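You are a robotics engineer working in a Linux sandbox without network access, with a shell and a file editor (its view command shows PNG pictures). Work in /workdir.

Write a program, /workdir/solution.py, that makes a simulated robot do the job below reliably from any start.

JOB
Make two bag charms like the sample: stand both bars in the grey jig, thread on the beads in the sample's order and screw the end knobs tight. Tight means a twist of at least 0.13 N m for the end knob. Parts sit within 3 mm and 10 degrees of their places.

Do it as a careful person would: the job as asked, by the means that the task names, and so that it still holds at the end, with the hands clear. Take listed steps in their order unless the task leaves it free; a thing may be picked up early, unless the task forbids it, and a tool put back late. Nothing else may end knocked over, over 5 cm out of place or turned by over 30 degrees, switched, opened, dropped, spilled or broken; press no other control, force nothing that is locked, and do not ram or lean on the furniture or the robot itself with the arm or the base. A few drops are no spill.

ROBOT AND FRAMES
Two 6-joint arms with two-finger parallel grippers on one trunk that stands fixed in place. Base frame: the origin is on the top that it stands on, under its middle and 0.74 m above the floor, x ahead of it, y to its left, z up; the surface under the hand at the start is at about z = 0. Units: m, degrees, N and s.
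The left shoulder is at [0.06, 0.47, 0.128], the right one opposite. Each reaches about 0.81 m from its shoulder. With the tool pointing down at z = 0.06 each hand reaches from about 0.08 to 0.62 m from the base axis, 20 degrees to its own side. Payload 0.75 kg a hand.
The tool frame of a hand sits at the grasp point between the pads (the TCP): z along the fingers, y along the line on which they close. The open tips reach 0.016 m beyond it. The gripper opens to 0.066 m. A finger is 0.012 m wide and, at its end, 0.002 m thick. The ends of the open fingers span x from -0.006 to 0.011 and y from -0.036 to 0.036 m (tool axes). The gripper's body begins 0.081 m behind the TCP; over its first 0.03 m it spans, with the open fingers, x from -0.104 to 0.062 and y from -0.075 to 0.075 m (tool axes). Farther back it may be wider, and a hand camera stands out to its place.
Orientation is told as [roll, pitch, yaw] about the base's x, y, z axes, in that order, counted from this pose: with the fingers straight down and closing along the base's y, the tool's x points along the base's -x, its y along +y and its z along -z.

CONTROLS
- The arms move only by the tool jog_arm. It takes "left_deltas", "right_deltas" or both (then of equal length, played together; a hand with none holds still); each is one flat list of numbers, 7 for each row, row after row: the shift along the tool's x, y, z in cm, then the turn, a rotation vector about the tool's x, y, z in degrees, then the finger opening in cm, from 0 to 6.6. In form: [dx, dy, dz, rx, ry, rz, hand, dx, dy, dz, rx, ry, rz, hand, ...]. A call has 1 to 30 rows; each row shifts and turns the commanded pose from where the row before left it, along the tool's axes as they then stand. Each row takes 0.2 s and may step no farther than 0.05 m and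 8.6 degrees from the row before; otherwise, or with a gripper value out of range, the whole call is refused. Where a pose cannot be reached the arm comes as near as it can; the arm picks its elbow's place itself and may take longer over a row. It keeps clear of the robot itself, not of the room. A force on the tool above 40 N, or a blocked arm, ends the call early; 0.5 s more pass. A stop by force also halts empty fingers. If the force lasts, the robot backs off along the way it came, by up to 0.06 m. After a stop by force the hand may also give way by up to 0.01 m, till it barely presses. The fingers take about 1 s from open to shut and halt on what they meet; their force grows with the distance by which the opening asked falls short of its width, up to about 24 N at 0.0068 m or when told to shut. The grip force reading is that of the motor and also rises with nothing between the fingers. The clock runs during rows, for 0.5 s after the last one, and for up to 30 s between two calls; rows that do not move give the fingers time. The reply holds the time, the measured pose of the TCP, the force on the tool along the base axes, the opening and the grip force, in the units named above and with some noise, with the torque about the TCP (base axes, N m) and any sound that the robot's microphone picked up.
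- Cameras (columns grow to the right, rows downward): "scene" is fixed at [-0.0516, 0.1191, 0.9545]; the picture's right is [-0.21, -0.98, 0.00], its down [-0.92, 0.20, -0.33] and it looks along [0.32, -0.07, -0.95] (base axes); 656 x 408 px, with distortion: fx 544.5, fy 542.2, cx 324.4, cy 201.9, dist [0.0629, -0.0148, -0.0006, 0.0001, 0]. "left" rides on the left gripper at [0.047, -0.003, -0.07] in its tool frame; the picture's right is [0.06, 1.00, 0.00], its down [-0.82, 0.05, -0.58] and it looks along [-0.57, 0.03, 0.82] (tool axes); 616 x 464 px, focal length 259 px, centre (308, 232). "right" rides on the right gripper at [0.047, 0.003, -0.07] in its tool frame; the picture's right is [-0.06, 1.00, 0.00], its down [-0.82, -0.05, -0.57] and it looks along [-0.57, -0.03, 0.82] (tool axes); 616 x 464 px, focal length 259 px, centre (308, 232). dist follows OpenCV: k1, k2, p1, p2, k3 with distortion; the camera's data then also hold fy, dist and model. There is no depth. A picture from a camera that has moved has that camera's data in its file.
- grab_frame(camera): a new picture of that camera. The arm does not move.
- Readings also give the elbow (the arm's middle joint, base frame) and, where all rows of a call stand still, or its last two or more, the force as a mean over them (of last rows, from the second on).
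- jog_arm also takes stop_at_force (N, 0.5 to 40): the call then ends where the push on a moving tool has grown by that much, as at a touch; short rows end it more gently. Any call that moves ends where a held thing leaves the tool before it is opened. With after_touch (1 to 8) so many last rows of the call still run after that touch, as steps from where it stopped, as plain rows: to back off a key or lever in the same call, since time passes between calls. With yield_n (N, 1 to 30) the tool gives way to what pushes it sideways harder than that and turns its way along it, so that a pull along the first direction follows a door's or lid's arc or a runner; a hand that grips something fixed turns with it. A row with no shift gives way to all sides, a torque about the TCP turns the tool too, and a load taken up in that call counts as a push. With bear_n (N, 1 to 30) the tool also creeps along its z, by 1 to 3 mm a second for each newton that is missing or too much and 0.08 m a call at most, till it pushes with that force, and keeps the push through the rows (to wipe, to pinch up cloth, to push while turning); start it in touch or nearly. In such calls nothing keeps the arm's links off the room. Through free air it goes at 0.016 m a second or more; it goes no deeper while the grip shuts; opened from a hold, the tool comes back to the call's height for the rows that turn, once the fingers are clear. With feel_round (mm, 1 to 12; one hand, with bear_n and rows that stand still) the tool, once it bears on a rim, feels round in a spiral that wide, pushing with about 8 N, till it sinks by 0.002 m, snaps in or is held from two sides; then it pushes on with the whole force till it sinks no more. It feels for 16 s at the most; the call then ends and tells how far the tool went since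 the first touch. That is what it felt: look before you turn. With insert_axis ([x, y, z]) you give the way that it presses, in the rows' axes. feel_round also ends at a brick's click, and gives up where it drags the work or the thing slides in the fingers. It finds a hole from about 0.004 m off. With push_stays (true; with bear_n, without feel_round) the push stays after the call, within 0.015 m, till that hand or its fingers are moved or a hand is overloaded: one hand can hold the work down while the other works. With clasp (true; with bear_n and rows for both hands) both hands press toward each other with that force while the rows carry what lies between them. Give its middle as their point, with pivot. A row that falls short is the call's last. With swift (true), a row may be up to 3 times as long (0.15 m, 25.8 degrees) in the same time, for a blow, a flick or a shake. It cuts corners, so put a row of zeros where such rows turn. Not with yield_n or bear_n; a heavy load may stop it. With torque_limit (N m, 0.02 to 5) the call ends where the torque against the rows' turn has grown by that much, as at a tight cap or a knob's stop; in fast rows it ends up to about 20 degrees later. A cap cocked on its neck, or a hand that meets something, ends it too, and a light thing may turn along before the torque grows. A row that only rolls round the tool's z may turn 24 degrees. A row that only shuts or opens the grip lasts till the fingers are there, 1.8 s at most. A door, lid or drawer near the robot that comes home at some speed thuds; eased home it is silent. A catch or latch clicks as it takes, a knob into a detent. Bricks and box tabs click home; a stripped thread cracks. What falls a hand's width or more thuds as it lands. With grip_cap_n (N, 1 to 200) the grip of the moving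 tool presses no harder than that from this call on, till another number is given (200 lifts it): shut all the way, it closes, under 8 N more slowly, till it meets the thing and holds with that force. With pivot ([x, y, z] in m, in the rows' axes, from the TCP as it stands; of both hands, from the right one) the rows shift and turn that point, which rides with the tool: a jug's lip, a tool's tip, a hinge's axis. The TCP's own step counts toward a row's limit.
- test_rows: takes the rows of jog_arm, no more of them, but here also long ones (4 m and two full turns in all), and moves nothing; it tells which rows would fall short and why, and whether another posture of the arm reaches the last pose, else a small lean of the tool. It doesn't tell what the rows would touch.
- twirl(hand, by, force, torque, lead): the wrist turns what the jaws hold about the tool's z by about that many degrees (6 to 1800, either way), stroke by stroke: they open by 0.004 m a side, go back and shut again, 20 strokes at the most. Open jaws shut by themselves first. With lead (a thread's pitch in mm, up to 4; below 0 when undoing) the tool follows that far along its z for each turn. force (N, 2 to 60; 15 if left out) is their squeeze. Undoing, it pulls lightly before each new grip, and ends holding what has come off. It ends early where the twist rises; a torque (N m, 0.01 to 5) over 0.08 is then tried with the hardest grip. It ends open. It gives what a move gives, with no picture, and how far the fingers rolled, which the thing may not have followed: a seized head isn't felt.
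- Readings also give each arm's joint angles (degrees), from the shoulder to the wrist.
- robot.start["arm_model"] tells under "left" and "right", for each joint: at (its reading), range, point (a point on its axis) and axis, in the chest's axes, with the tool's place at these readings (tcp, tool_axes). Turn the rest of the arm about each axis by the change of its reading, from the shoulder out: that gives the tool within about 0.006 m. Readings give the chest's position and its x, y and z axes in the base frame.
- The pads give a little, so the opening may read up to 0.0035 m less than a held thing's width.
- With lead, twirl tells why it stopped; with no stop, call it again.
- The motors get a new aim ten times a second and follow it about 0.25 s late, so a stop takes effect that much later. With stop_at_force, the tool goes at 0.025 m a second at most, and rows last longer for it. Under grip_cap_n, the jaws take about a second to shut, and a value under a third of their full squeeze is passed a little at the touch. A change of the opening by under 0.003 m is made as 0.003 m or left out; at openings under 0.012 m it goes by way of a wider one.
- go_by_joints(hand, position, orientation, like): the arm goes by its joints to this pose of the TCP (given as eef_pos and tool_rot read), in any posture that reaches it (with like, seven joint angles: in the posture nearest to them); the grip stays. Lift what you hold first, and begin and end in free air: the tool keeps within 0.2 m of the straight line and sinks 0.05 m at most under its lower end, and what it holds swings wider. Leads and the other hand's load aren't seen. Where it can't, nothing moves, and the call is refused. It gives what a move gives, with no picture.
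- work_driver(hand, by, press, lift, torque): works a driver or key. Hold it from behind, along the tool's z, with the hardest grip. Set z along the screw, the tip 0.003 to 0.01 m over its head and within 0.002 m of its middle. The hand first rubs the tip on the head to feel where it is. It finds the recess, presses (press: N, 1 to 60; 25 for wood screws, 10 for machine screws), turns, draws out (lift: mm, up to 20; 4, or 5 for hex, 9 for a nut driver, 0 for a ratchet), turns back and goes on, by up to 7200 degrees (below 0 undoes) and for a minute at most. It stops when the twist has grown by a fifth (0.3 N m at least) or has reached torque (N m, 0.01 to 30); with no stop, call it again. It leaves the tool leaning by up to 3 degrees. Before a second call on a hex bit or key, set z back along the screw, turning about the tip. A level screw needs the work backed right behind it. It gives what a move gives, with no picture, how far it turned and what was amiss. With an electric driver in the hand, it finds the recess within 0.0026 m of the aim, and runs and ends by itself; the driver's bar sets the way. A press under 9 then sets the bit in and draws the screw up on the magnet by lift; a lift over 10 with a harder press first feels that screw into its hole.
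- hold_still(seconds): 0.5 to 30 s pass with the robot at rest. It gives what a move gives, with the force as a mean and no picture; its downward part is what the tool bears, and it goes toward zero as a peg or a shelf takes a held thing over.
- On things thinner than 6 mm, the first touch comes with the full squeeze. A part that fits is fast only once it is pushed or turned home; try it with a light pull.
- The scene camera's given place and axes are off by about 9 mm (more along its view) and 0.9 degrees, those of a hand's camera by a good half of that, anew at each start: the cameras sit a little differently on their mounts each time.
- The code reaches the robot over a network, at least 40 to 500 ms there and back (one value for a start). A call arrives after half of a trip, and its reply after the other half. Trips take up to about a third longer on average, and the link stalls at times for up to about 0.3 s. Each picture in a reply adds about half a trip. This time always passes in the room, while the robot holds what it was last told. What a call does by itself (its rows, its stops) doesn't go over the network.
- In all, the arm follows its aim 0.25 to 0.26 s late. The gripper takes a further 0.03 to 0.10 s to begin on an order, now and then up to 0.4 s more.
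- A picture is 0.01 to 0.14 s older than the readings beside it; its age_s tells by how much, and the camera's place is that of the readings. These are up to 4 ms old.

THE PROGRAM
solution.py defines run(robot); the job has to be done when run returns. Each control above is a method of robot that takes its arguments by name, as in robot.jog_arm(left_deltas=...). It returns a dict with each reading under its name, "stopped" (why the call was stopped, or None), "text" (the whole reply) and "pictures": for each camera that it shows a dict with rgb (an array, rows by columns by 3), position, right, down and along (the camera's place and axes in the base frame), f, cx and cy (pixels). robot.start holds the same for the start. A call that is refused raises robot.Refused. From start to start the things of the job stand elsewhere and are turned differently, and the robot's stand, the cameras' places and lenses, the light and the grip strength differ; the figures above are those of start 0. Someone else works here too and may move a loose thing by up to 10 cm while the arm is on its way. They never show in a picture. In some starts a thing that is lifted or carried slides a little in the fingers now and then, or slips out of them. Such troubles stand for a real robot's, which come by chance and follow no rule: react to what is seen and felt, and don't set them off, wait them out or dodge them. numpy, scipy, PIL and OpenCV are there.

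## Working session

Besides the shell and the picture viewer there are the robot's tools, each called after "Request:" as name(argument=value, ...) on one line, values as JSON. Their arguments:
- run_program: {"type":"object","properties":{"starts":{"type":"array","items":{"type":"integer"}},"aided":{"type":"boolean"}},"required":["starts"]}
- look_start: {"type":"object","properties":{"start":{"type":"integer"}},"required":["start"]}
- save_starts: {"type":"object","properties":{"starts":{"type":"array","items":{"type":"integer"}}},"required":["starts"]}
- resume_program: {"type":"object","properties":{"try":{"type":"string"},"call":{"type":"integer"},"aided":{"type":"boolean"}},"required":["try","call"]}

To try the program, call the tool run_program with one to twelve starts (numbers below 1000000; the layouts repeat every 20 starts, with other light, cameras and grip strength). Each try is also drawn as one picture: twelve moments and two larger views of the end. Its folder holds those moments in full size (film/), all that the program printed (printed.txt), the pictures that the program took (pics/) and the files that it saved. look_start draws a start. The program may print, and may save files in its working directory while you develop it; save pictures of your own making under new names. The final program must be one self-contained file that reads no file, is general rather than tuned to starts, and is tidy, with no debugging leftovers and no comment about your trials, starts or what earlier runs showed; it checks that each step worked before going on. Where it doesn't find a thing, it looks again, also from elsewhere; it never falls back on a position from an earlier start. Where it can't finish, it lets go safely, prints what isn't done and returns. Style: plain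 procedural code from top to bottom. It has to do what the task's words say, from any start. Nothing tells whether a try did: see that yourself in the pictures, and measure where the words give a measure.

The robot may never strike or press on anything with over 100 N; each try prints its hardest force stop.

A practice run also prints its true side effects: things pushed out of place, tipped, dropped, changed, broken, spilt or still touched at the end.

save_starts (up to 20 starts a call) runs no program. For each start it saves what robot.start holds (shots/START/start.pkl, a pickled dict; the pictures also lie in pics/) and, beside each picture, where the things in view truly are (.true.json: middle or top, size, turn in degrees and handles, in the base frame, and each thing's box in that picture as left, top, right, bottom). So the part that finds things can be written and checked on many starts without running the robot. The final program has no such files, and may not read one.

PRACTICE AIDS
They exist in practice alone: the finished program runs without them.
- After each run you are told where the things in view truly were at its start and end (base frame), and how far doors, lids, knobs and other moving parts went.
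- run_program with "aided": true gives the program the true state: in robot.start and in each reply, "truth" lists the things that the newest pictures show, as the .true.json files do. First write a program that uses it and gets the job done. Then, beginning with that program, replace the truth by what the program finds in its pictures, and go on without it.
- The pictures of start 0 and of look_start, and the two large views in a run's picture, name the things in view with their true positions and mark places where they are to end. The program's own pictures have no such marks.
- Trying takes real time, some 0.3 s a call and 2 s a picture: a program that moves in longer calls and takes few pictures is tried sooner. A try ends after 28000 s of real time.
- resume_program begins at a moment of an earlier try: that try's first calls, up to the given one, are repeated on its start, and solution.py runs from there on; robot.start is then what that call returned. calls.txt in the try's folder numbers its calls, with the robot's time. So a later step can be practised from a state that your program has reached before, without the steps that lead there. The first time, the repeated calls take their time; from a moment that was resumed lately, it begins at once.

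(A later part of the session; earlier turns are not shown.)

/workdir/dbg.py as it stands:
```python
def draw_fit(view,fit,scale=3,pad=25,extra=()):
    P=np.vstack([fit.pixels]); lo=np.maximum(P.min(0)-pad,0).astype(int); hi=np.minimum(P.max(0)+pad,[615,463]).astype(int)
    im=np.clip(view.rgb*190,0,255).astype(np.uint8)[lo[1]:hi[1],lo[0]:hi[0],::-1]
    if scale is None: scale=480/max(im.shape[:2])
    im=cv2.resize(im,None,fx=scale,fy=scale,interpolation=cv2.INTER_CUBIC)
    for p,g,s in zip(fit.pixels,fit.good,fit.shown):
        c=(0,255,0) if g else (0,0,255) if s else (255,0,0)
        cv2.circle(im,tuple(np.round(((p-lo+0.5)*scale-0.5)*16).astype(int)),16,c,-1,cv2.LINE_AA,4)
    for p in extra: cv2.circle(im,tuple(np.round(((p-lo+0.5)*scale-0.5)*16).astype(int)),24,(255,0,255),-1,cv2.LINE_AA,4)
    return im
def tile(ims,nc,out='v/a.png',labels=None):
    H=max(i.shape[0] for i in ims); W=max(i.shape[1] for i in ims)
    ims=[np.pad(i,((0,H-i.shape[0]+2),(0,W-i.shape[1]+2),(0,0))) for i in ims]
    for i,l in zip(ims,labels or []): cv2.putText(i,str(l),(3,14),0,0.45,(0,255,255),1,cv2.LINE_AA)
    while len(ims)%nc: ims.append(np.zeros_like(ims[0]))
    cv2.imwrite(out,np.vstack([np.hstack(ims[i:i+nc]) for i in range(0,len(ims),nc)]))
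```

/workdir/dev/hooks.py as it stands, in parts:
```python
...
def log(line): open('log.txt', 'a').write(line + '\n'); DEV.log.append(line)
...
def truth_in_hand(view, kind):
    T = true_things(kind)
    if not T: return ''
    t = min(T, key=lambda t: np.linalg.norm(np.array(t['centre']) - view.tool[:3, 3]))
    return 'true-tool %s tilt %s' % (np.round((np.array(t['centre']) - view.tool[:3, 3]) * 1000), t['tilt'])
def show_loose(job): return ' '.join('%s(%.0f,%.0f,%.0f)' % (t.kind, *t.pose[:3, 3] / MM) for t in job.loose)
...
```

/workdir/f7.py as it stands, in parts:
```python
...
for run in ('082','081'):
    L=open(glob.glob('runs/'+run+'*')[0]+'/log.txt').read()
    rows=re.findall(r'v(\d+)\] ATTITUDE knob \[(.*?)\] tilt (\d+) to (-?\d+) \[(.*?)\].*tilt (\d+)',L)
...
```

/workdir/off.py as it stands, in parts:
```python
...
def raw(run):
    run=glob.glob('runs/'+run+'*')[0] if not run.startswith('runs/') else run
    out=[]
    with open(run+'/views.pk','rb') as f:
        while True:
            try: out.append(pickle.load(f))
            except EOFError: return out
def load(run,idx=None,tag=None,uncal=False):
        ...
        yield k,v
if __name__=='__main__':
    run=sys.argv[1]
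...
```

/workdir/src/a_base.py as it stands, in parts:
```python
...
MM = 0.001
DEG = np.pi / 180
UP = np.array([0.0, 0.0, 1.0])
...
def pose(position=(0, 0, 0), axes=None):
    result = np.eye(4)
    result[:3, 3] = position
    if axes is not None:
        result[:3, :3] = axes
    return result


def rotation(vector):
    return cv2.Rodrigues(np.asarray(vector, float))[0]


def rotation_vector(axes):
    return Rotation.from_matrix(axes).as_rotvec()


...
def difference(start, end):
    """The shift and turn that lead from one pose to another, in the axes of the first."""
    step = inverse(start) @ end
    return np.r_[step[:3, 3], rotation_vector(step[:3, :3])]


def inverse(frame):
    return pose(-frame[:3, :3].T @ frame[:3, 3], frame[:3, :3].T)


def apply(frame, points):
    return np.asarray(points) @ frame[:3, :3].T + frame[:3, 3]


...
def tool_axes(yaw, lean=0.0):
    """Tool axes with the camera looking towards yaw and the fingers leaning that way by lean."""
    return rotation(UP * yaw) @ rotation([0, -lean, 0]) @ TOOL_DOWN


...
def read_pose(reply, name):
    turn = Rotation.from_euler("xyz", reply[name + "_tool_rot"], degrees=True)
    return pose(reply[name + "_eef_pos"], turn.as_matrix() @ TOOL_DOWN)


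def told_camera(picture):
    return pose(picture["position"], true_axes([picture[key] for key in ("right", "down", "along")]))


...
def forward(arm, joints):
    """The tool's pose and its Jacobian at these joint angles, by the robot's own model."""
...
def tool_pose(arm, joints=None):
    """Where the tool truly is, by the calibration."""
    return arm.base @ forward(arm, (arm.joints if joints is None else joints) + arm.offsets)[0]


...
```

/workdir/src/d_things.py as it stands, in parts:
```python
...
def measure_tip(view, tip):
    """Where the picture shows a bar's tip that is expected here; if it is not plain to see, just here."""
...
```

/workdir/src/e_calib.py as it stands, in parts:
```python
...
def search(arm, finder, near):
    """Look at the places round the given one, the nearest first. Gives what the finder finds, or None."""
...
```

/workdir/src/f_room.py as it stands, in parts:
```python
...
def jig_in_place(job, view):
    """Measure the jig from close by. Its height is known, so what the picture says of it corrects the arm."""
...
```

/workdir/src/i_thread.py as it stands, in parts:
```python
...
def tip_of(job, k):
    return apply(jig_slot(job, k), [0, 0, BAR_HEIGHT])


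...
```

Request:
resume_program(try="086_start125", call=285, aided=true)

```text
start 125: the program ran to its end; ended at 439 s after 144 calls; force stops 0; side effects: bc teal0 is still touched; picture: runs/090_start125/film.png
truly, at the start (base frame, m): beading jig middle [0.159, -0.07, 0.012], turned -74.0 degrees; charm bar middle [0.27, -0.13, 0.055], turned -108.0 degrees; teal bead middle [0.307, 0.182, 0.011], turned 105.0 degrees; white bead middle [0.33, 0.099, 0.009], turned 105.0 degrees; pink bead middle [0.219, 0.158, 0.012], turned 105.0 degrees; yellow bead middle [0.241, 0.075, 0.009], turned 105.0 degrees; blue bead middle [0.23, 0.117, 0.011], turned 105.0 degrees; charm bar middle [0.255, -0.178, 0.055], turned -108.0 degrees; teal bead middle [0.252, 0.212, 0.011], turned 105.0 degrees; white bead middle [0.274, 0.129, 0.009], turned 105.0 degrees; pink bead middle [0.286, 0.087, 0.012], turned 105.0 degrees; yellow bead middle [0.207, 0.2, 0.009], turned 105.0 degrees; blue bead middle [0.319, 0.141, 0.011], turned 105.0 degrees; end knob middle [0.456, -0.053, 0.008], turned 30.0 degrees; end knob middle [0.391, -0.187, 0.008], turned -110.0 degrees; sample charm middle [0.385, -0.046, 0.075], turned -81.0 degrees
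truly, at the end (base frame, m): beading jig middle [0.159, -0.07, 0.012], turned -74.0 degrees; charm bar middle [0.149, -0.036, 0.057], turned -73.0 degrees; teal bead middle [0.152, -0.037, 0.13], turned 92.0 degrees; white bead middle [0.333, 0.102, 0.009], turned 106.0 degrees; pink bead middle [0.221, 0.16, 0.012], turned 106.0 degrees; yellow bead middle [0.169, -0.104, 0.078], turned 87.0 degrees; blue bead middle [0.233, 0.118, 0.011], turned 106.0 degrees; charm bar middle [0.169, -0.104, 0.057], turned -73.0 degrees; teal bead middle [0.169, -0.104, 0.04], turned 59.0 degrees; white bead middle [0.169, -0.104, 0.052], turned 107.0 degrees; pink bead middle [0.169, -0.104, 0.065], turned 62.0 degrees; yellow bead middle [0.209, 0.201, 0.009], turned 106.0 degrees; blue bead middle [0.169, -0.104, 0.089], turned 78.0 degrees; end knob middle [0.456, -0.053, 0.008], turned 30.0 degrees; end knob middle [0.391, -0.187, 0.008], turned -110.0 degrees; bar holder middle [0.262, -0.154, 0.011], turned -109.0 degrees
v1 (0, 0) depth -2.0 off [ 0.62 -0.25] F [ 0.2 -4.9  7.8] held [1.95 0.01 6.81] [([0.149, -0.037, 0.057], 0), ([0.149, -0.04, 0.113], 1)]
v3 (-1.5, 0) depth 18.8 off [-0.89 -0.37] F [ 0.5 -1.6  4.1] held [2.21 0.03 6.96] [([0.149, -0.037, 0.057], 2), ([0.149, -0.039, 0.091], 1)]
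v5 (-1.5, 0) depth 16.3 off [-1.16  0.05] F [ 1.4 -2.1  4.6] held [1.94 0.01 6.8 ] [([0.149, -0.037, 0.057], 1), ([0.149, -0.038, 0.094], 1)]
v7 (-3, 0) depth 17.0 off [-2.5  -0.24] F [-0.8 -1.4  4.5] held [2.04 0.01 6.86] [([0.149, -0.037, 0.057], 0), ([0.148, -0.037, 0.093], 1)]
v9 (-4.5, 0) depth 15.1 off [-3.67 -0.35] F [-1.4  2.2  1.6] held [ 2.12 -0.    6.91] [([0.149, -0.037, 0.057], 0), ([0.148, -0.036, 0.094], 1)]
v11 (-6, 0) depth 16.0 off [-5.46 -0.33] F [ 0.1 -2.7  3.9] held [2.07 0.03 6.88] [([0.149, -0.036, 0.057], 2), ([0.147, -0.034, 0.094], 0)]
v13 (1.5, 0) depth -2.3 off [ 2.29 -0.32] F [  0.9 -10.6   9.4] held [2.25 0.01 6.99] [([0.149, -0.037, 0.057], 1), ([0.149, -0.042, 0.113], 1)]
v15 (3, 0) depth -2.2 off [4.72 0.23] F [  2.5 -11.4  11.7] held [2.18 0.   6.95] [([0.149, -0.037, 0.057], 1), ([0.15, -0.044, 0.113], 1)]
v17 (3, 0) depth -2.6 off [4.65 0.37] F [  2.6 -13.3  14.2] held [ 2.23 -0.01  6.98] [([0.149, -0.037, 0.057], 1), ([0.15, -0.044, 0.113], 1)]
v19 (4.5, 0) depth 17.0 off [ 5.18 -0.76] F [-0.7 -2.4  4.4] held [2.   0.   6.84] [([0.149, -0.036, 0.057], 1), ([0.149, -0.045, 0.092], 0)]
v21 (-8, 0) depth -2.2 off [-7.45 -0.51] F [-0.8 -0.8  9.9] held [ 2.47 -0.02  7.12] [([0.149, -0.037, 0.057], 1), ([0.147, -0.032, 0.112], 1)]
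v23 (-1.5, 4) depth -2.6 off [-1.03  3.88] F [ 1.  -6.6  7.8] held [2.29 0.03 7.01] [([0.149, -0.037, 0.057], 0), ([0.153, -0.038, 0.113], 0)]
```

```bash
cd /workdir && cat > t66.py <<'E'
exec(open('off.py').read().split("if __name__")[0])
import re,os
for run in sorted(glob.glob('runs/0[2-9]*')):
    if not (os.path.exists(run+'/log.txt') and os.path.exists(run+'/views.pk')): continue
    L=open(run+'/log.txt').read()
    if 'true-tool' not in L or 'AIM [' not in L: continue
    R=raw(run); out=[]
    for m in re.finditer(r'v(\d+)\]\s+AIM \[([^\]]*)\] yaw (\S+)',L):
        r=R[int(m[1])]; aim=np.array([float(x) for x in m[2].replace(',',' ').split()]); yaw=float(m[3])*DEG
        if np.abs(aim).max()>1: aim=aim*MM
        T=r['truth'] or []
        held=[t for t in T if ('bead' in t['name'] or 'knob' in t['name']) and t['centre'][2]>0.125]
        bars=[t for t in T if t['name']=='charm bar']
        if len(held)!=1 or not bars: continue
        h=np.array(held[0]['centre']); b=min(bars,key=lambda t:np.linalg.norm(np.array(t['centre'])[:2]-h[:2]))
        d=h-np.r_[b['centre'][:2],0.106]
        if np.linalg.norm(d[:2])>0.02: continue
        e=rotation(UP*yaw).T@(d-aim)/MM
        out.append((held[0]['name'][:4],*np.round(e,1),b['tilt']))
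    if out:
        E=np.array([o[1:4] for o in out]); print(run[5:],len(out),'mean',E.mean(0),'sd',E.std(0),[ (o[0],float(o[1])) for o in out][:12] if len(out)>3 else '')
E
time python t66.py
```

```text
037_start28 16 mean [ 0.58 -0.06 -0.77] sd [0.68 0.38 0.72] [('teal', 0.5), ('whit', 1.2), ('whit', 1.7), ('whit', 1.5), ('whit', 1.3), ('pink', 0.9), ('pink', 0.4), ('yell', 0.1), ('blue', 0.2), ('teal', 0.6), ('whit', 0.3), ('pink', 0.8)]
037_start32 3 mean [-0.07  0.4  -0.53] sd [0.94 0.37 0.58] 
037_start33 13 mean [ 0.15  0.32 -0.13] sd [0.35 0.49 0.66] [('teal', -0.1), ('teal', -0.5), ('whit', 0.2), ('pink', -0.0), ('yell', -0.0), ('blue', 0.4), ('teal', -0.1), ('whit', -0.1), ('pink', 0.5), ('yell', 0.3), ('blue', -0.1), ('end ', 0.5)]
037_start34 6 mean [ 0.37  0.23 -1.23] sd [0.56 0.64 1.04] [('teal', 0.8), ('whit', 1.0), ('pink', 0.3), ('yell', -0.5), ('blue', 0.8), ('blue', -0.2)]
038_start32 12 mean [-0.22  0.2  -0.03] sd [1.12 0.46 0.69] [('teal', -2.0), ('whit', -1.5), ('pink', 0.1), ('yell', -2.1), ('blue', -0.8), ('teal', 0.9), ('whit', 1.5), ('pink', 0.8), ('yell', 0.3), ('blue', -0.5), ('end ', 0.5), ('end ', 0.1)]
038_start34 12 mean [ 0.03  0.19 -0.92] sd [0.57 0.4  1.13] [('teal', 0.6), ('whit', 0.1), ('pink', 0.3), ('yell', -0.1), ('blue', 0.4), ('teal', 0.4), ('whit', -0.4), ('pink', 0.3), ('yell', -1.3), ('blue', -0.0), ('end ', 0.8), ('end ', -0.7)]
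038_start35 14 mean [-0.07  0.14 -0.13] sd [0.53 0.43 0.74] [('teal', -0.4), ('teal', 0.9), ('whit', -0.1), ('pink', -1.2), ('yell', 0.1), ('yell', 0.4), ('blue', 0.3), ('teal', 0.2), ('whit', 0.1), ('pink', -0.1), ('yell', -1.0), ('blue', -0.2)]
038_start36 12 mean [-0.14  0.12  0.12] sd [0.54 0.25 0.54] [('teal', -0.7), ('whit', -1.2), ('pink', -0.3), ('yell', -0.4), ('blue', 0.2), ('teal', -0.0), ('whit', -0.5), ('pink', 0.1), ('yell', -0.1), ('blue', -0.2), ('end ', 0.4), ('end ', 1.0)]
042_start37 1 mean [-0.7  0.8  1.6] sd [0. 0. 0.] 
064_start51 3 mean [-0.37  0.1  -0.73] sd [0.53 0.57 0.65] 
065_start51 2 mean [-0.75 -0.6   0.  ] sd [0.15 0.6  0.4 ] 
066_start51 2 mean [ 0.2  -0.85 -0.5 ] sd [0.8  0.25 0.7 ] 
075_start98 2 mean [-0.35 -0.1   1.25] sd [0.25 0.5  0.75] 
081_start86 11 mean [-0.06 -0.15  0.39] sd [0.77 0.41 0.42] [('teal', -0.6), ('whit', -0.4), ('pink', 0.7), ('yell', -0.6), ('blue', 1.2), ('blue', 1.2), ('teal', -0.7), ('whit', -0.6), ('pink', -0.3), ('yell', 0.5), ('end ', -1.1)]
082_start82 38 mean [-0.38 -0.14 -2.49] sd [0.91 0.36 2.14] [('teal', -0.8), ('whit', -0.9), ('pink', 0.6), ('yell', -0.2), ('blue', 0.0), ('teal', -0.1), ('whit', -0.2), ('pink', -0.6), ('yell', -0.7), ('blue', -0.5), ('end ', -1.1), ('end ', -0.9)]
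088_start125 1 mean [ 0.3  0.2 -0.7] sd [0. 0. 0.] 
089_start125 1 mean [-1.5 -0.1  1. ] sd [0. 0. 0.] 
real	0m1.499s
user	0m0.910s
sys	0m0.737s
```

```bash
cd /workdir && cat > t67.py <<'E'
exec(open('off.py').read().split("if __name__")[0])
V=load('090')
for k,v in V.items():
    job=SimpleNamespace(room={},**vars(v.job)); v.arm.holding='teal'
    held=pose(np.array([2.1,0,6.9])*MM,tool_axes(0,0).T)
    t0=tip_of(job,1); p0=apply(v.tool,held[:3,3])-t0
    b=v.arm.base[2,3]; j=job.jig.copy(); ok=jig_in_place(job,v)
    t1=tip_of(job,1); p1=apply(v.tool,held[:3,3])-t1
    T=[t for t in v.truth if 'teal' in t['name'] and t['centre'][2]>0.06][0]
    true=np.array(T['centre'])-[0.1492,-0.0365,0.106]
    print(k,ok,'true',true/MM,'true-believed',(true-p0)/MM,'refit',(true-p1)/MM,'tip',(measure_tip(v,t1)-t1)[:2]/MM if k%2==0 else '', 'q',np.round(v.joints/DEG,1))
E
python t67.py
```

```text
0 True true [-0.2 -5.5 34. ] true-believed [-0.41 -2.22 -2.58] refit [-0.42 -2.45 -2.66] tip [0.6 0.4] q [79.8 35.3 52.8  1.  93.1  2.3]
1 True true [-0.2 -3.5  7. ] true-believed [-0.52 -1.75 -2.18] refit [-0.35 -1.73 -2.47] tip  q [79.8 34.5 59.4  0.8 86.7  1.8]
2 True true [-0.2 -4.5 33. ] true-believed [-0.94 -1.91 -2.37] refit [-0.82 -1.62 -2.68] tip [0.6 0.2] q [79.7 34.9 53.6  0.9 92.4  1.7]
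3 True true [ -0.2  -2.5 -15. ] true-believed [ 0.34 -1.83 -3.45] refit [ 0.25 -2.02 -3.35] tip  q [79.7 34.5 63.4  0.9 82.6  1.9]
4 True true [-0.2 -5.5 34. ] true-believed [-0.51 -1.89 -2.63] refit [-0.92 -1.88 -2.77] tip [0.6 0.4] q [79.8 34.7 53.8  0.9 92.   1.9]
5 True true [ -0.2  -1.5 -12. ] true-believed [-0.09 -1.63 -2.71] refit [ 0.28 -1.91 -2.61] tip  q [79.8 34.4 63.2  0.9 83.   2.1]
6 True true [-1.2 -4.5 33. ] true-believed [-0.5  -1.82 -3.22] refit [-0.18 -2.21 -3.01] tip [0.6 0.4] q [79.9 34.7 54.   0.9 92.1  1.8]
7 True true [ -1.2  -0.5 -13. ] true-believed [-0.86 -1.81 -3.2 ] refit [-0.57 -1.67 -2.94] tip  q [79.7 34.1 63.8  0.9 82.6  1.9]
8 True true [ 0.8 -4.5 35. ] true-believed [-0.35 -1.6  -2.99] refit [-0.43 -1.53 -3.08] tip [0.6 0.2] q [79.6 34.6 53.7  1.  92.1  1.8]
9 True true [ -1.2   0.5 -12. ] true-believed [-0.66 -1.65 -3.52] refit [-0.53 -1.53 -3.28] tip  q [79.7 33.9 63.9  0.9 82.8  1.9]
10 True true [-0.2 -5.5 33. ] true-believed [-0.09 -1.71 -3.39] refit [-0.04 -1.49 -3.24] tip [0.4 0.4] q [79.7 35.1 53.2  1.2 92.5  1.8]
11 True true [ -2.2   2.5 -12. ] true-believed [-0.76 -1.61 -3.17] refit [-0.72 -1.67 -3.11] tip  q [79.7 33.6 64.5  1.  82.7  1.9]
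12 True true [-0.2 -6.5 35. ] true-believed [-0.8  -1.54 -3.4 ] refit [-0.76 -1.6  -3.4 ] tip [0.4 0.6] q [79.7 35.2 52.5  1.  92.9  1.9]
13 True true [-0.2 -5.5  7. ] true-believed [-0.27 -2.06 -2.54] refit [-0.36 -2.01 -2.75] tip  q [79.8 34.7 58.9  1.  86.8  1.9]
14 True true [ 0.8 -6.5 35. ] true-believed [-0.13 -1.96 -3.4 ] refit [-0.1  -2.   -3.13] tip [0.4 0.6] q [79.6 34.9 53.1  1.1 92.3  1.5]
15 True true [ 0.8 -7.5  7. ] true-believed [-0.3  -1.77 -2.22] refit [-0.41 -2.02 -2.56] tip  q [79.8 35.  58.4  0.7 86.6  2. ]
16 True true [-1.2 -5.5 35. ] true-believed [-0.09 -2.24 -2.95] refit [-0.05 -2.1  -3.44] tip [0.4 0.6] q [79.8 34.9 53.2  1.3 92.7  2.1]
17 True true [ 0.8 -7.5  7. ] true-believed [-0.31 -1.96 -2.75] refit [-0.41 -2.11 -2.51] tip  q [79.7 34.8 58.7  0.9 86.4  1.9]
18 True true [ 0.8 -5.5 35. ] true-believed [-0.19 -1.89 -3.41] refit [-0.39 -1.95 -3.54] tip [0.6 0.4] q [79.8 34.8 53.3  0.7 92.4  2. ]
19 True true [ -0.2  -8.5 -14. ] true-believed [-0.91 -2.02 -3.8 ] refit [-0.57 -2.15 -3.58] tip  q [79.7 36.2 60.2  1.1 84.4  1.7]
20 True true [-0.2 -5.5 32. ] true-believed [-0.87 -2.01 -3.82] refit [-0.51 -2.02 -3.32] tip [0.4 0.6] q [79.7 34.6 54.2  1.  91.6  1.7]
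21 True true [-2.2  4.5  6. ] true-believed [-0.54 -1.33 -3.69] refit [-0.76 -1.53 -3.61] tip  q [79.7 32.2 63.3  1.1 84.7  1.8]
22 True true [ 0.8 -6.5 32. ] true-believed [ 0.24 -1.58 -3.62] refit [-0.22 -1.81 -3.59] tip [0.6 0.4] q [79.7 35.2 53.   1.  92.4  1.8]
23 True true [ 3.8 -1.5  7. ] true-believed [ 0.14 -2.1  -2.56] refit [ 0.06 -1.65 -2.92] tip  q [79.3 33.9 60.3  0.9 86.2  1.3]
```

```bash
cd /workdir && cat > t68.py <<'E'
exec(open('off.py').read().split("if __name__")[0])
for run,idx in (('090',range(0,12)),('088',range(36,44)),('057_start75',range(60,66))):
  V=load(run,idx)
  for k,v in V.items():
    d=difference(tool_pose(v.arm),v.tool); print(run,k,d[:3]/MM,d[3:]/DEG, v.tag[-30:])
E
python t68.py; sed -n 1,16p runs/090_start125/log.txt
```

```text
090 0 [-1.21 -0.86 -0.59] [-0.09  0.05  0.02] _run_code/look_at_bar
090 1 [-1.6  -0.43 -0.29] [-0.13  0.04  0.07] _run_module_as_main/_run_code
090 2 [-1.07 -0.62 -0.3 ] [-0.14  0.1  -0.02] _run_code/look_at_bar
090 3 [-1.44 -0.9  -0.18] [-0.18  0.03  0.07] _run_module_as_main/_run_code
090 4 [-1.32 -0.8   0.07] [-0.15  0.08 -0.  ] _run_code/look_at_bar
090 5 [-1.45 -0.81 -0.08] [-0.15  0.05 -0.02] _run_module_as_main/_run_code
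090 6 [-1.35 -0.6   0.02] [-0.09  0.08 -0.01] _run_code/look_at_bar
090 7 [-1.5  -0.52 -0.28] [-0.13  0.02  0.03] _run_module_as_main/_run_code
090 8 [-1.79 -0.83 -0.26] [-0.13  0.13 -0.01] _run_code/look_at_bar
090 9 [-1.54 -0.43  0.39] [-0.22  0.11  0.02] _run_module_as_main/_run_code
090 10 [-1.48 -0.66 -0.38] [-0.15  0.17 -0.01] _run_code/look_at_bar
090 11 [-1.5  -0.78 -0.22] [-0.1   0.04  0.06] _run_module_as_main/_run_code
088 36 [0.24 1.94 0.25] [0.13 0.12 0.02] rms/persist/move_bar/stand_bar
088 37 [-0.14  1.39 -0.17] [0.14 0.04 0.06] t/move_bar/stand_bar/check_bar
088 38 [-1.56 -1.   -0.02] [-0.11 -0.03  0.09] ad_bead/load_bar/fetch/pick_up
088 39 [-1.2  -0.42  0.05] [-0.13 -0.01  0.01] ad_bead/load_bar/fetch/pick_up
088 40 [-1.46 -0.94 -0.31] [-0.14 -0.06  0.01] ad_bead/load_bar/fetch/pick_up
088 41 [-1.02 -0.43 -0.51] [-0.08 -0.01  0.01] oad_bar/fetch/pick_up/close_on
088 42 [-1.38 -0.61 -0.1 ] [-0.06  0.12 -0.  ] oad_bar/set_on_bar/look_at_bar
088 43 [-1.55 -0.74  0.03] [-0.09  0.    0.07] charms/thread_bead/look_at_bar
057_start75 60 [-0.46 -0.1  -0.15] [-0.   -0.03 -0.03] oad_bar/set_on_bar/look_at_bar
057_start75 61 [-0.13 -0.1  -0.02] [-0.02  0.05 -0.04] ersist/thread_bead/look_at_bar
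057_start75 62 [-0.78 -0.68  0.2 ] [ 0.   -0.04  0.  ] ad_bead/load_bar/fetch/pick_up
057_start75 63 [-0.73 -0.34  0.65] [ 0.    0.07 -0.05] ad_bead/load_bar/fetch/pick_up
057_start75 64 [-1.36 -0.27 -0.17] [-0.06 -0.07 -0.06] ad_bead/load_bar/fetch/pick_up
057_start75 65 [-0.61 -0.18 -0.05] [ 0.01  0.07 -0.02] oad_bar/fetch/pick_up/close_on
[4 332s v0]   jig 0.89 n66 [-0.21 -0.03 -0.08 -0.   -0.04  0.18]
[4 332s v0]   held 0.70 c0.59 s0.67 w 13.4 [2.1 0.  6.9] [0.15 0.01 0.09] fit [ 0.01  0.01  0.32 -1.3 ] true-tool [ -9.   2. -10.] tilt 0
[4 332s v0]   tip 0.77 [0.6 0.4 0. ]
[5 333s v0]  at 19.0 miss out/side/up [ 0.39 -0.45 -2.53] rot [ 0. -0.  0.] Fz 2.8 w 13.4
[6 334s v0]  at 12.0 miss out/side/up [ 0.41 -0.99  0.48] rot [ 0.  -0.2  0.3] Fz 3.0 w 13.4
[7 334s v0]  at 8.0 miss out/side/up [-0.07 -0.4   1.28] rot [-0.2  0.1  0.1] Fz 3.0 w 13.4
[8 335s v0]  at 5.0 miss out/side/up [-0.35 -0.37 -1.13] rot [-0.2  0.2  0.1] Fz 4.7 w 13.4
[9 336s v0]  at 0.0 miss out/side/up [ 0.6  -0.27  1.99] rot [-0.2 -0.1  0.1] Fz 7.8 w 13.4
[13 338s v2]   jig 0.88 n65 [ 0.24 -0.25 -0.31 -0.   -0.03  0.08]
[13 338s v2]   held 0.50 c0.53 s0.70 w 13.4 [1.95 0.01 6.81] [-0.26  0.01 -0.16] fit [-0.12  0.02 -0.38  0.53] true-tool [ -9.   2. -10.] tilt 0
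[13 338s v2]   tip 0.78 [0.6 0.2 0. ]
[14 339s v2]  at 19.0 miss out/side/up [ 0.61 -0.34 -0.69] rot [ 0.   0.2 -0.2] Fz 3.3 w 13.4
[15 340s v2]  at 12.0 miss out/side/up [ 0.02 -0.35  1.12] rot [ 0.  -0.1 -0.1] Fz 2.8 w 13.4
[16 341s v2]  at 8.0 miss out/side/up [-0.57  0.65 -1.39] rot [ 0.  -0.1 -0. ] Fz 4.3 w 13.4
[17 342s v2]  at 5.0 miss out/side/up [0.35 1.18 2.52] rot [-0.1 -0.1 -0. ] Fz -4.3 w 13.4
[18 342s v2]  at 2.5 miss out/side/up [-0.5   0.4  -0.29] rot [ 0.   0.1 -0. ] Fz 2.6 w 13.4
```

```bash
cd /workdir && cat > t69.py <<'E'
exec(open('off.py').read().split("if __name__")[0])
for run in ['088']+sorted(glob.glob('runs/057_*'))[:8]+sorted(glob.glob('runs/073_*'))[:3]:
  R=raw(run)
  for name in ('left','right'):
    A=[];B=[];rot=[];D=[]
    for r in R:
        a=SimpleNamespace(**r['arm'])
        if a.name!=name: continue
        f=forward(a,a.joints)[0]; c=told_camera(r['picture'])@inverse(a.told_mount)
        d=c[:3,3]-f[:3,3]; A.append(np.hstack([np.eye(3),f[:3,:3]])); B.append(d); rot.append(difference(f,c)[3:]); D.append(d)
    A=np.vstack(A);B=np.concatenate(B); x=np.linalg.lstsq(np.vstack([A,0.01*np.eye(6)]),np.r_[B,np.zeros(6)],rcond=None)[0]
    res=(B-A@x).reshape(-1,3); D=np.array(D)
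    print(run[-11:],name,len(D),'max |d| %.1f'%(np.linalg.norm(D[:,:2],axis=1).max()/MM),'base',x[:3]/MM,'tool',x[3:]/MM,'res',res.std(0)/MM,'rot',np.mean(rot,0)/DEG,np.std(rot,0)/DEG)
E
python t69.py
```

```text
088 left 18 max |d| 2.3 base [-0.81 -0.65 -0.32] tool [-0.97  0.19 -0.45] res [0.23 0.27 0.41] rot [-0.09  0.04  0.05] [0.07 0.09 0.05]
088 right 26 max |d| 2.5 base [-0.58 -0.71 -0.35] tool [-0.69  0.89 -0.06] res [0.23 0.29 0.31] rot [0.11 0.02 0.03] [0.05 0.09 0.06]
057_start64 left 77 max |d| 1.5 base [ 0.46 -0.61 -0.36] tool [ 0.39  0.64 -0.15] res [0.2  0.25 0.39] rot [ 0.03  0.1  -0.03] [0.06 0.07 0.07]
057_start64 right 40 max |d| 2.1 base [ 0.59 -0.43 -0.32] tool [ 0.71  0.54 -0.03] res [0.2  0.27 0.5 ] rot [ 0.04 -0.02 -0.04] [0.08 0.09 0.07]
057_start71 left 74 max |d| 1.7 base [-0.22  0.67 -0.17] tool [-0.17 -0.71 -0.01] res [0.23 0.24 0.46] rot [ 0.01 -0.11  0.03] [0.06 0.07 0.06]
057_start71 right 39 max |d| 2.7 base [-0.45  0.63 -0.01] tool [-0.34 -0.86  0.04] res [0.33 0.36 0.53] rot [-0.11  0.03  0.03] [0.1  0.1  0.06]
057_start72 left 79 max |d| 1.9 base [-0.68 -0.41 -0.07] tool [-0.81  0.2   0.06] res [0.21 0.25 0.34] rot [-0.08  0.05 -0.  ] [0.05 0.07 0.07]
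057_start72 right 44 max |d| 2.3 base [-0.49 -0.63 -0.55] tool [-0.68  0.62 -0.34] res [0.22 0.23 0.4 ] rot [0.06 0.1  0.  ] [0.05 0.07 0.06]
057_start73 left 73 max |d| 2.4 base [ 0.35  0.94 -0.19] tool [ 0.42 -1.   -0.22] res [0.18 0.2  0.3 ] rot [ 0.08  0.05 -0.03] [0.05 0.04 0.04]
057_start73 right 42 max |d| 3.0 base [ 0.04  1.01 -0.2 ] tool [ 0.06 -1.22 -0.12] res [0.15 0.2  0.3 ] rot [ 0.03 -0.05  0.05] [0.08 0.07 0.03]
057_start74 left 75 max |d| 1.8 base [ 0.85 -0.34 -0.19] tool [0.78 0.03 0.15] res [0.18 0.26 0.45] rot [ 0.02 -0.05 -0.02] [0.04 0.06 0.04]
057_start74 right 41 max |d| 2.0 base [0.78 0.01 0.03] tool [ 0.93 -0.02  0.07] res [0.17 0.17 0.32] rot [-0.01 -0.01  0.04] [0.04 0.05 0.04]
057_start75 left 74 max |d| 2.5 base [-0.82 -0.55 -0.42] tool [-0.96  0.59 -0.46] res [0.18 0.24 0.47] rot [-0.02  0.02 -0.04] [0.05 0.06 0.04]
057_start75 right 43 max |d| 2.3 base [-0.52 -0.64 -0.14] tool [-0.46  0.91 -0.02] res [0.23 0.19 0.37] rot [-0.05 -0.02 -0.01] [0.05 0.07 0.07]
057_start76 left 73 max |d| 2.3 base [ 0.94  0.55 -0.14] tool [ 0.91 -0.83  0.14] res [0.23 0.25 0.45] rot [-0.   -0.18 -0.02] [0.06 0.08 0.06]
057_start76 right 44 max |d| 1.9 base [ 0.66  0.7  -0.4 ] tool [ 0.79 -0.34 -0.14] res [0.2  0.26 0.44] rot [-0.16 -0.04  0.06] [0.08 0.08 0.06]
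057_start77 left 75 max |d| 2.3 base [-0.55 -0.85 -0.4 ] tool [-0.47  1.08  0.09] res [0.23 0.3  0.51] rot [-0.01 -0.11 -0.03] [0.06 0.08 0.08]
057_start77 right 43 max |d| 1.8 base [-0.35 -0.76 -0.63] tool [-0.33  0.68 -0.24] res [0.22 0.25 0.68] rot [-0.01  0.05 -0.03] [0.07 0.07 0.06]
073_start82 left 73 max |d| 2.2 base [ 0.89 -0.14 -0.16] tool [ 0.75  0.1  -0.16] res [0.2  0.19 0.46] rot [-0.04 -0.02 -0.04] [0.05 0.07 0.06]
073_start82 right 40 max |d| 1.8 base [ 0.74  0.11 -0.38] tool [ 0.7  -0.43  0.12] res [0.25 0.24 0.52] rot [0.04 0.03 0.01] [0.06 0.1  0.07]
073_start83 left 73 max |d| 1.7 base [ 0.26  0.78 -0.41] tool [ 0.39 -0.64 -0.62] res [0.22 0.21 0.38] rot [-0.02 -0.06 -0.04] [0.06 0.06 0.07]
073_start83 right 42 max |d| 2.1 base [-0.08  0.91 -0.22] tool [ 0.12 -1.    0.04] res [0.2  0.19 0.43] rot [-0.05  0.05  0.04] [0.06 0.05 0.07]
073_start84 left 75 max |d| 1.9 base [-0.54 -0.42 -0.1 ] tool [-0.8   0.19 -0.18] res [0.21 0.25 0.38] rot [-0.   -0.01 -0.06] [0.05 0.06 0.04]
073_start84 right 40 max |d| 1.8 base [-0.5  -0.49 -0.36] tool [-0.44  0.62 -0.24] res [0.25 0.24 0.45] rot [ 0.06 -0.06  0.  ] [0.05 0.07 0.1 ]
```

Request:
save_starts(starts=[125,75,73])

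```text
shots/125: start.pkl, pics/000_scene.true.json, pics/000_right.true.json, pics/000_left.true.json
shots/75: start.pkl, pics/000_scene.true.json, pics/000_right.true.json, pics/000_left.true.json
shots/73: start.pkl, pics/000_scene.true.json, pics/000_right.true.json, pics/000_left.true.json
```

```bash
cd /workdir && cat > t70.py <<'E'
exec(open('off.py').read().split("if __name__")[0])
for s in (125,75,73,0,1,2,3):
    st=pickle.load(open(f'shots/{s}/start.pkl','rb'))
    for name in ('left','right'):
        m=st['arm_model'][name]; r=read_pose(st,name); tm=inverse(r)@told_camera(st['pictures'][name])
        print(s,name,'model-read',(np.array(m['tcp'])+st['chest position']-r[:3,3])/MM,'chest',np.array(st['chest position'])/MM,'mount',tm[:3,3]/MM, rotation_vector(tm[:3,:3])/DEG, 'shoulder',np.array(m['point'][0])/MM)
E
python t70.py; cat src/e_calib.py
```

```text
125 left model-read [-0.2 -0.1 -0.1] chest [  0.   -0.1 128.1] mount [ 48.42  -3.04 -69.63] [-28.11 -26.56  83.64] shoulder [ 60. 470. -48.]
125 right model-read [ 0.  -0.2  0.2] chest [  0.   -0.1 128.1] mount [ 48.02   1.87 -69.74] [-26.92 -28.54  90.26] shoulder [  60. -470.  -48.]
75 left model-read [ 0.1 -0.1 -0. ] chest [  0.1   0.  128.1] mount [ 48.3   -3.33 -69.77] [-28.1  -26.51  83.61] shoulder [ 60. 470. -48.]
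75 right model-read [ 0.1 -0.2  0. ] chest [  0.1   0.  128.1] mount [ 47.73   2.08 -69.75] [-26.8  -28.56  90.18] shoulder [  60. -470.  -48.]
73 left model-read [ 0.  -0.1  0. ] chest [ -0.1  -0.1 128.1] mount [ 46.88  -1.93 -69.76] [-28.15 -26.39  83.66] shoulder [ 60. 470. -48.]
73 right model-read [-0.3 -0.1  0.1] chest [ -0.1  -0.1 128.1] mount [ 47.28   3.91 -69.83] [-26.88 -28.45  90.17] shoulder [  60. -470.  -48.]
0 left model-read [ 0.   0.2 -0.2] chest [ -0.    0.1 127.9] mount [ 48.25  -3.48 -69.65] [-28.18 -26.31  83.69] shoulder [ 60. 470. -48.]
0 right model-read [-0.1  0.2 -0.3] chest [ -0.    0.1 127.9] mount [ 48.1    2.   -69.42] [-26.89 -28.36  90.23] shoulder [  60. -470.  -48.]
1 left model-read [ 0.1 -0.1 -0.1] chest [ -0.1   0.  127.9] mount [ 46.85  -3.61 -69.95] [-28.19 -26.39  83.69] shoulder [ 60. 470. -48.]
1 right model-read [-0.2 -0.2 -0.3] chest [ -0.1   0.  127.9] mount [ 46.58   2.21 -69.51] [-26.94 -28.44  90.26] shoulder [  60. -470.  -48.]
2 left model-read [-0.1  0.1 -0.1] chest [ -0.1  -0.1 128. ] mount [ 46.35  -2.19 -69.76] [-28.01 -26.52  83.64] shoulder [ 60. 470. -48.]
2 right model-read [ 0.  -0.2  0. ] chest [ -0.1  -0.1 128. ] mount [ 46.27   3.29 -69.73] [-26.81 -28.57  90.19] shoulder [  60. -470.  -48.]
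3 left model-read [ 0.  -0.1  0.2] chest [  0.    0.  128.1] mount [ 47.11  -2.37 -69.91] [-28.13 -26.45  83.75] shoulder [ 60. 470. -48.]
3 right model-read [ 0.2  0.  -0.1] chest [  0.    0.  128.1] mount [ 47.29   3.49 -69.55] [-26.88 -28.54  90.28] shoulder [  60. -470.  -48.]


# ---------------------------------------------------------------- looking around

def camera_on(arm, point, axes, distance, sight=(-0.25, 0, 0.97)):
    """The tool's pose from which its camera sees the point well clear of the fingers."""
    return pose(point - axes @ (unit(np.array(sight)) * distance + arm.mount[:3, 3]), axes)


def look_from_above(arm, place):
    """A picture of this place on the table, taken from above everything that stands on it."""
    point = np.array([place[0], place[1], 0.0])
    outward = heading(point - arm.points[1])
    for lean in np.arange(-10, 50, 5) * DEG:
        for distance in np.arange(0.26, 0.45, 0.02):
            goal = camera_on(arm, point, tool_axes(outward, lean), distance)
            if lowest_point(goal, hand_boxes(OPEN)) > SKY:
                break
        if joints_for(arm, goal) is not None:
            travel(arm, goal)
            break
    return look(arm)


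def search(arm, finder, near):
    """Look at the places round the given one, the nearest first. Gives what the finder finds, or None."""
    places = [np.array([x, y]) for x in (0.12, 0.26, 0.4) for y in arm.side * np.array([-0.05, 0.1, 0.26])]
    for place in [near[:2]] + sorted(places, key=lambda place: np.linalg.norm(place - near[:2])):
        found = finder(look_from_above(arm, place))
        if found is not None:
            return found
    return None


def locate(arm, finder, near, what):
    found = search(arm, finder, near)
    if found is None:
        raise Trouble(f"{what} is not to be seen")
    return found


# ---------------------------------------------------------------- calibrating an arm

def calibration_poses(arm, jig, count, generator):
    """Poses that show the jig and differ as much as they can."""
    outward = heading(jig[:3, 3] - arm.points[1])
    poses, angles = [], []
    while len(poses) < 60:
        tilt = rotation(UP * outward) @ (generator.uniform([-22, -40, 0], [22, 25, 0]) * DEG)
        axes = rotation(tilt) @ tool_axes(outward + generator.uniform(-100, 100) * DEG)
        sight = [generator.uniform(-0.3, -0.1), generator.uniform(-0.3, 0.3), 1]
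        goal = camera_on(arm, jig[:3, 3], axes, generator.uniform(0.2, 0.36), sight)
        steep = (axes @ unit(np.array(sight)))[2] < -np.cos(42 * DEG)
        if steep and goal[0, 3] > 0.13 and lowest_point(goal, hand_boxes(OPEN)) > SKY:
            joints = joints_for(arm, goal)
            if joints is not None and joints[2] > 25 * DEG:
                poses.append(goal)
                angles.append(joints * [2, 2, 1.5, 1.5, 1.5, 0.6])
    angles = np.array(angles)
    chosen = [int(np.argmax(angles[:, 5]))]
    while len(chosen) < count:
        chosen.append(int(np.linalg.norm(angles[:, None] - angles[chosen], axis=2).min(axis=1).argmax()))
    chosen.sort(key=lambda k: angles[k, 5])
    return [poses[k] for k in chosen]


def sighting(view, fit):
    """What one picture tells: where the jig lies before the camera, and how much each number weighs."""
    doubt = np.linalg.inv(fit.knowledge + np.eye(6)) + np.diag(np.square([0.25 * MM] * 3 + [0.1 * DEG] * 3))
    return SimpleNamespace(view=view, seen=inverse(view.camera) @ fit.pose,
                           weights=np.linalg.cholesky(np.linalg.inv(doubt)).T)


def sighting_miss(arm, item, jig):
    found = tool_pose(arm, item.view.joints) @ arm.mount @ item.seen
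    return item.weights @ difference(found, jig if found[:3, 0] @ jig[:3, 0] > 0 else jig @ flat_pose(0, 0, np.pi))


def fit_arm(arm, sightings, jig, jig_doubt):
    """Find the errors of the joints, the camera's mount and the arm's foot that explain all sightings."""
    spread = np.r_[np.radians([3, 1, 1, 5, 2, 2]), [5 * MM] * 3, [0.6 * DEG] * 3, [5 * MM] * 3, [0.4 * DEG] * 3,
                   jig_doubt, jig_doubt, 8 * jig_doubt]

    def adopt(numbers):
        errors = numbers * spread
        arm.offsets, arm.mount, arm.base = errors[:6], arm.told_mount @ nudge(errors[6:12]), nudge(errors[12:18])
        return jig @ flat_pose(*errors[18:])

    def misses(numbers):
        moved = adopt(numbers)
        each = [sighting_miss(arm, item, moved) for item in sightings]
        return np.concatenate([miss / (1 + miss @ miss / 25) ** 0.3 for miss in each] + [numbers])

    jig = adopt(least_squares(misses, np.zeros(21), method="lm").x)
    for item in sightings:
        place_view(item.view)
    return jig


def calibrate(arm, jig=None):
    """Learn where the hand and its camera truly are by looking at the jig from many sides."""
    rough = np.array([0.03, 0.03, 0.02, 4 * DEG, 4 * DEG, 0.1])
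    close = np.array([2 * MM] * 3 + [0.7 * DEG] * 3)
    generator = np.random.default_rng(0)
    for attempt in range(3):
        seen = locate(arm, lambda view: find_jig(view, rough), WORK_MIDDLE if jig is None else jig[:3, 3], "the jig")
        seen = level(seen.pose, JIG_SIZE[2])
        known = jig is not None and np.linalg.norm(seen[:3, 3] - jig[:3, 3]) < 0.06 and attempt == 0
        views = []
        for goal in calibration_poses(arm, seen, 10, generator):
            travel(arm, goal)
            views.append(look(arm))
        fits = [(view, find_jig(view, rough)) for view in views]
        sightings = [sighting(view, fit) for view, fit in fits if fit is not None]
        if len(sightings) < 6:
            continue
        found = fit_arm(arm, sightings, jig if known else seen, 0.3 * MM if known else 50 * MM)
        fits = [(view, fit_jig(view, found, close, (3, 2, 2))) for view in views]
        sightings = [sighting(view, fit) for view, fit in fits if fit.score > 0.7]
        if len(sightings) >= 8:
            return fit_arm(arm, sightings, found, 0.3 * MM if known else 50 * MM), views
    raise Trouble(f"the {arm.name} arm cannot be calibrated")
```

```bash
cd /workdir && cp -r src src_bak9 && cat > t71.py <<'E'
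exec(open('off.py').read().split("if __name__")[0])
import re,os
for run in sorted(glob.glob('runs/0[2-9]*')):
    if not (os.path.exists(run+'/log.txt') and os.path.exists(run+'/views.pk')): continue
    L=open(run+'/log.txt').read()
    if 'true-tool' not in L or 'AIM [' not in L: continue
    R=raw(run); big=None
    for line in L.split('\n'):
        m=re.search(r'held( SLID)? [\d.]+ c\S+ s\S+ w \S+ \[([^\]]*)\] \[([^\]]*)\]',line)
        if m:
            ch=np.array([float(x) for x in m[3].split()])
            if np.hypot(ch[0],ch[2])>1.0: big=(m[1],ch)
        m=re.search(r'v(\d+)\]\s+AIM \[([^\]]*)\] yaw (\S+)',line)
        if m and big:
            r=R[int(m[1])]; aim=np.array([float(x) for x in m[2].replace(',',' ').split()]); yaw=float(m[3])*DEG
            if np.abs(aim).max()>1: aim=aim*MM
            T=r['truth'] or []
            held=[t for t in T if ('bead' in t['name'] or 'knob' in t['name']) and t['centre'][2]>0.125]
            bars=[t for t in T if t['name']=='charm bar']
            if len(held)==1 and bars:
                h=np.array(held[0]['centre']); b=min(bars,key=lambda t:np.linalg.norm(np.array(t['centre'])[:2]-h[:2]))
                d=h-np.r_[b['centre'][:2],0.106]; e=rotation(UP*yaw).T@(d-aim)/MM
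                print(run[5:],held[0]['name'][:4],big,'err',e)
            big=None
E
python t71.py; grep -n "told_mount\|told_camera\|view.joints\|place_view" src/*.py; sed -n '/^def survey/,/^def /p' src/*.py
```

```text
037_start28 end  (None, array([ 1.16, -0.21,  0.7 ])) err [-1.1  -0.86 -0.1 ]
037_start32 teal (None, array([0.61, 0.29, 1.24])) err [-1.17 -0.09 -0.37]
037_start32 whit (' SLID', array([0.05, 0.21, 1.97])) err [-0.08  0.76  0.07]
037_start33 pink (None, array([ 1.  , -0.76,  0.57])) err [ 0.46  0.45 -0.75]
037_start34 yell (None, array([ 0.99, -0.19,  0.53])) err [-0.48  0.   -0.65]
037_start34 blue (None, array([ 1.02, -0.22,  0.57])) err [-0.21 -0.09 -0.73]
038_start32 teal (None, array([0.59, 0.08, 1.2 ])) err [-1.96  0.07  0.97]
038_start32 pink (None, array([0.74, 0.1 , 0.69])) err [0.76 0.56 0.66]
038_start34 yell (None, array([ 1.01, -0.36,  0.55])) err [-1.33  0.02  0.12]
038_start36 whit (None, array([0.92, 0.25, 0.54])) err [-1.17  0.22  0.91]
042_start37 end  (None, array([1.07, 0.47, 0.61])) err [-0.69  0.82  1.64]
075_start98 whit (None, array([-0.91,  0.05, -0.8 ])) err [-0.56  0.38  0.51]
081_start86 teal (None, array([-0.87, -0.54, -1.06])) err [-0.64 -0.21  0.31]
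081_start86 whit (None, array([ 0.93, -0.54,  0.52])) err [-0.43  0.24  0.19]
081_start86 pink (' SLID', array([ 0.3 , -0.65,  2.92])) err [ 0.73 -0.64  0.46]
081_start86 yell (' SLID', array([-0.07, -0.64, -1.98])) err [-0.63  0.46  0.78]
081_start86 blue (None, array([ 1.12, -0.49,  0.33])) err [1.17 0.62 0.38]
082_start82 whit (None, array([ 0.97, -0.03,  0.9 ])) err [-0.93  0.49  0.15]
082_start82 blue (None, array([ 1.12, -0.03,  0.72])) err [-0.5   0.19  0.67]
082_start82 end  (None, array([1.27, 0.08, 0.71])) err [-1.08 -0.12 -0.29]
082_start82 end  (None, array([1.17, 0.16, 0.36])) err [-0.86 -0.24 -2.09]
082_start82 end  (None, array([0.93, 0.29, 0.54])) err [-0.07 -0.21 -5.  ]
082_start82 end  (' SLID', array([0.4 , 0.07, 3.81])) err [-0.39 -0.46 -3.74]
089_start125 teal (None, array([1.23, 0.08, 0.76])) err [-1.53 -0.14  1.04]
src/a_base.py:162:def told_camera(picture):
src/a_base.py:177:    arm.told_mount = inverse(read_pose(start, name)) @ told_camera(start["pictures"][name])
src/a_base.py:178:    arm.mount = arm.told_mount
src/c_vision.py:26:    joints = solve_joints(arm, told_camera(picture) @ inverse(arm.told_mount), arm.joints)
src/c_vision.py:27:    view.joints = arm.joints if joints is None else joints
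src/c_vision.py:28:    place_view(view)
src/c_vision.py:44:def place_view(view):
src/c_vision.py:45:    view.tool = tool_pose(view.arm, view.joints)
src/e_calib.py:75:    found = tool_pose(arm, item.view.joints) @ arm.mount @ item.seen
src/e_calib.py:86:        arm.offsets, arm.mount, arm.base = errors[:6], arm.told_mount @ nudge(errors[6:12]), nudge(errors[12:18])
src/e_calib.py:96:        place_view(item.view)
src/f_room.py:142:    place_view(view)
def survey(job):
    """Calibrate the right arm, and find the things that stand up from the table."""
    arm = job.right
    job.jig, views = calibrate(arm)
    show_cal(arm)  # dev

    def remembering(finder):
        def find(view):
            views.append(view)
            return finder(view)
        return find

    def first_seen(finder, place):
        seen = [frame for frame in map(finder, views) if frame is not None]
        return seen[-1][:3, 3] if seen else np.array(place)

    job.holder = locate(arm, remembering(find_holder), first_seen(find_holder, [0.25, -0.17, 0]), "the bar holder")
    job.sample = locate(arm, remembering(find_sample), first_seen(find_sample, [0.42, -0.05, 0]), "the sample")
    views += [look_from_above(arm, np.array([x, -0.3])) for x in (0.36, 0.18)]
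    wood = other_woodwork(views, [job.holder[:3, 3], job.sample[:3, 3]])
    job.fixed = np.vstack([wood, post_points(np.zeros(3), 0.03, 0.5), post_points(np.zeros(3), 0.055, 0.08)])
    update_room(job)
    for view in views:
        note_things(job, view)
    say('wood', len(wood), show_loose(job))  # dev
    arm.room_floor = 0.02


def jig_in_place(job, view):
```

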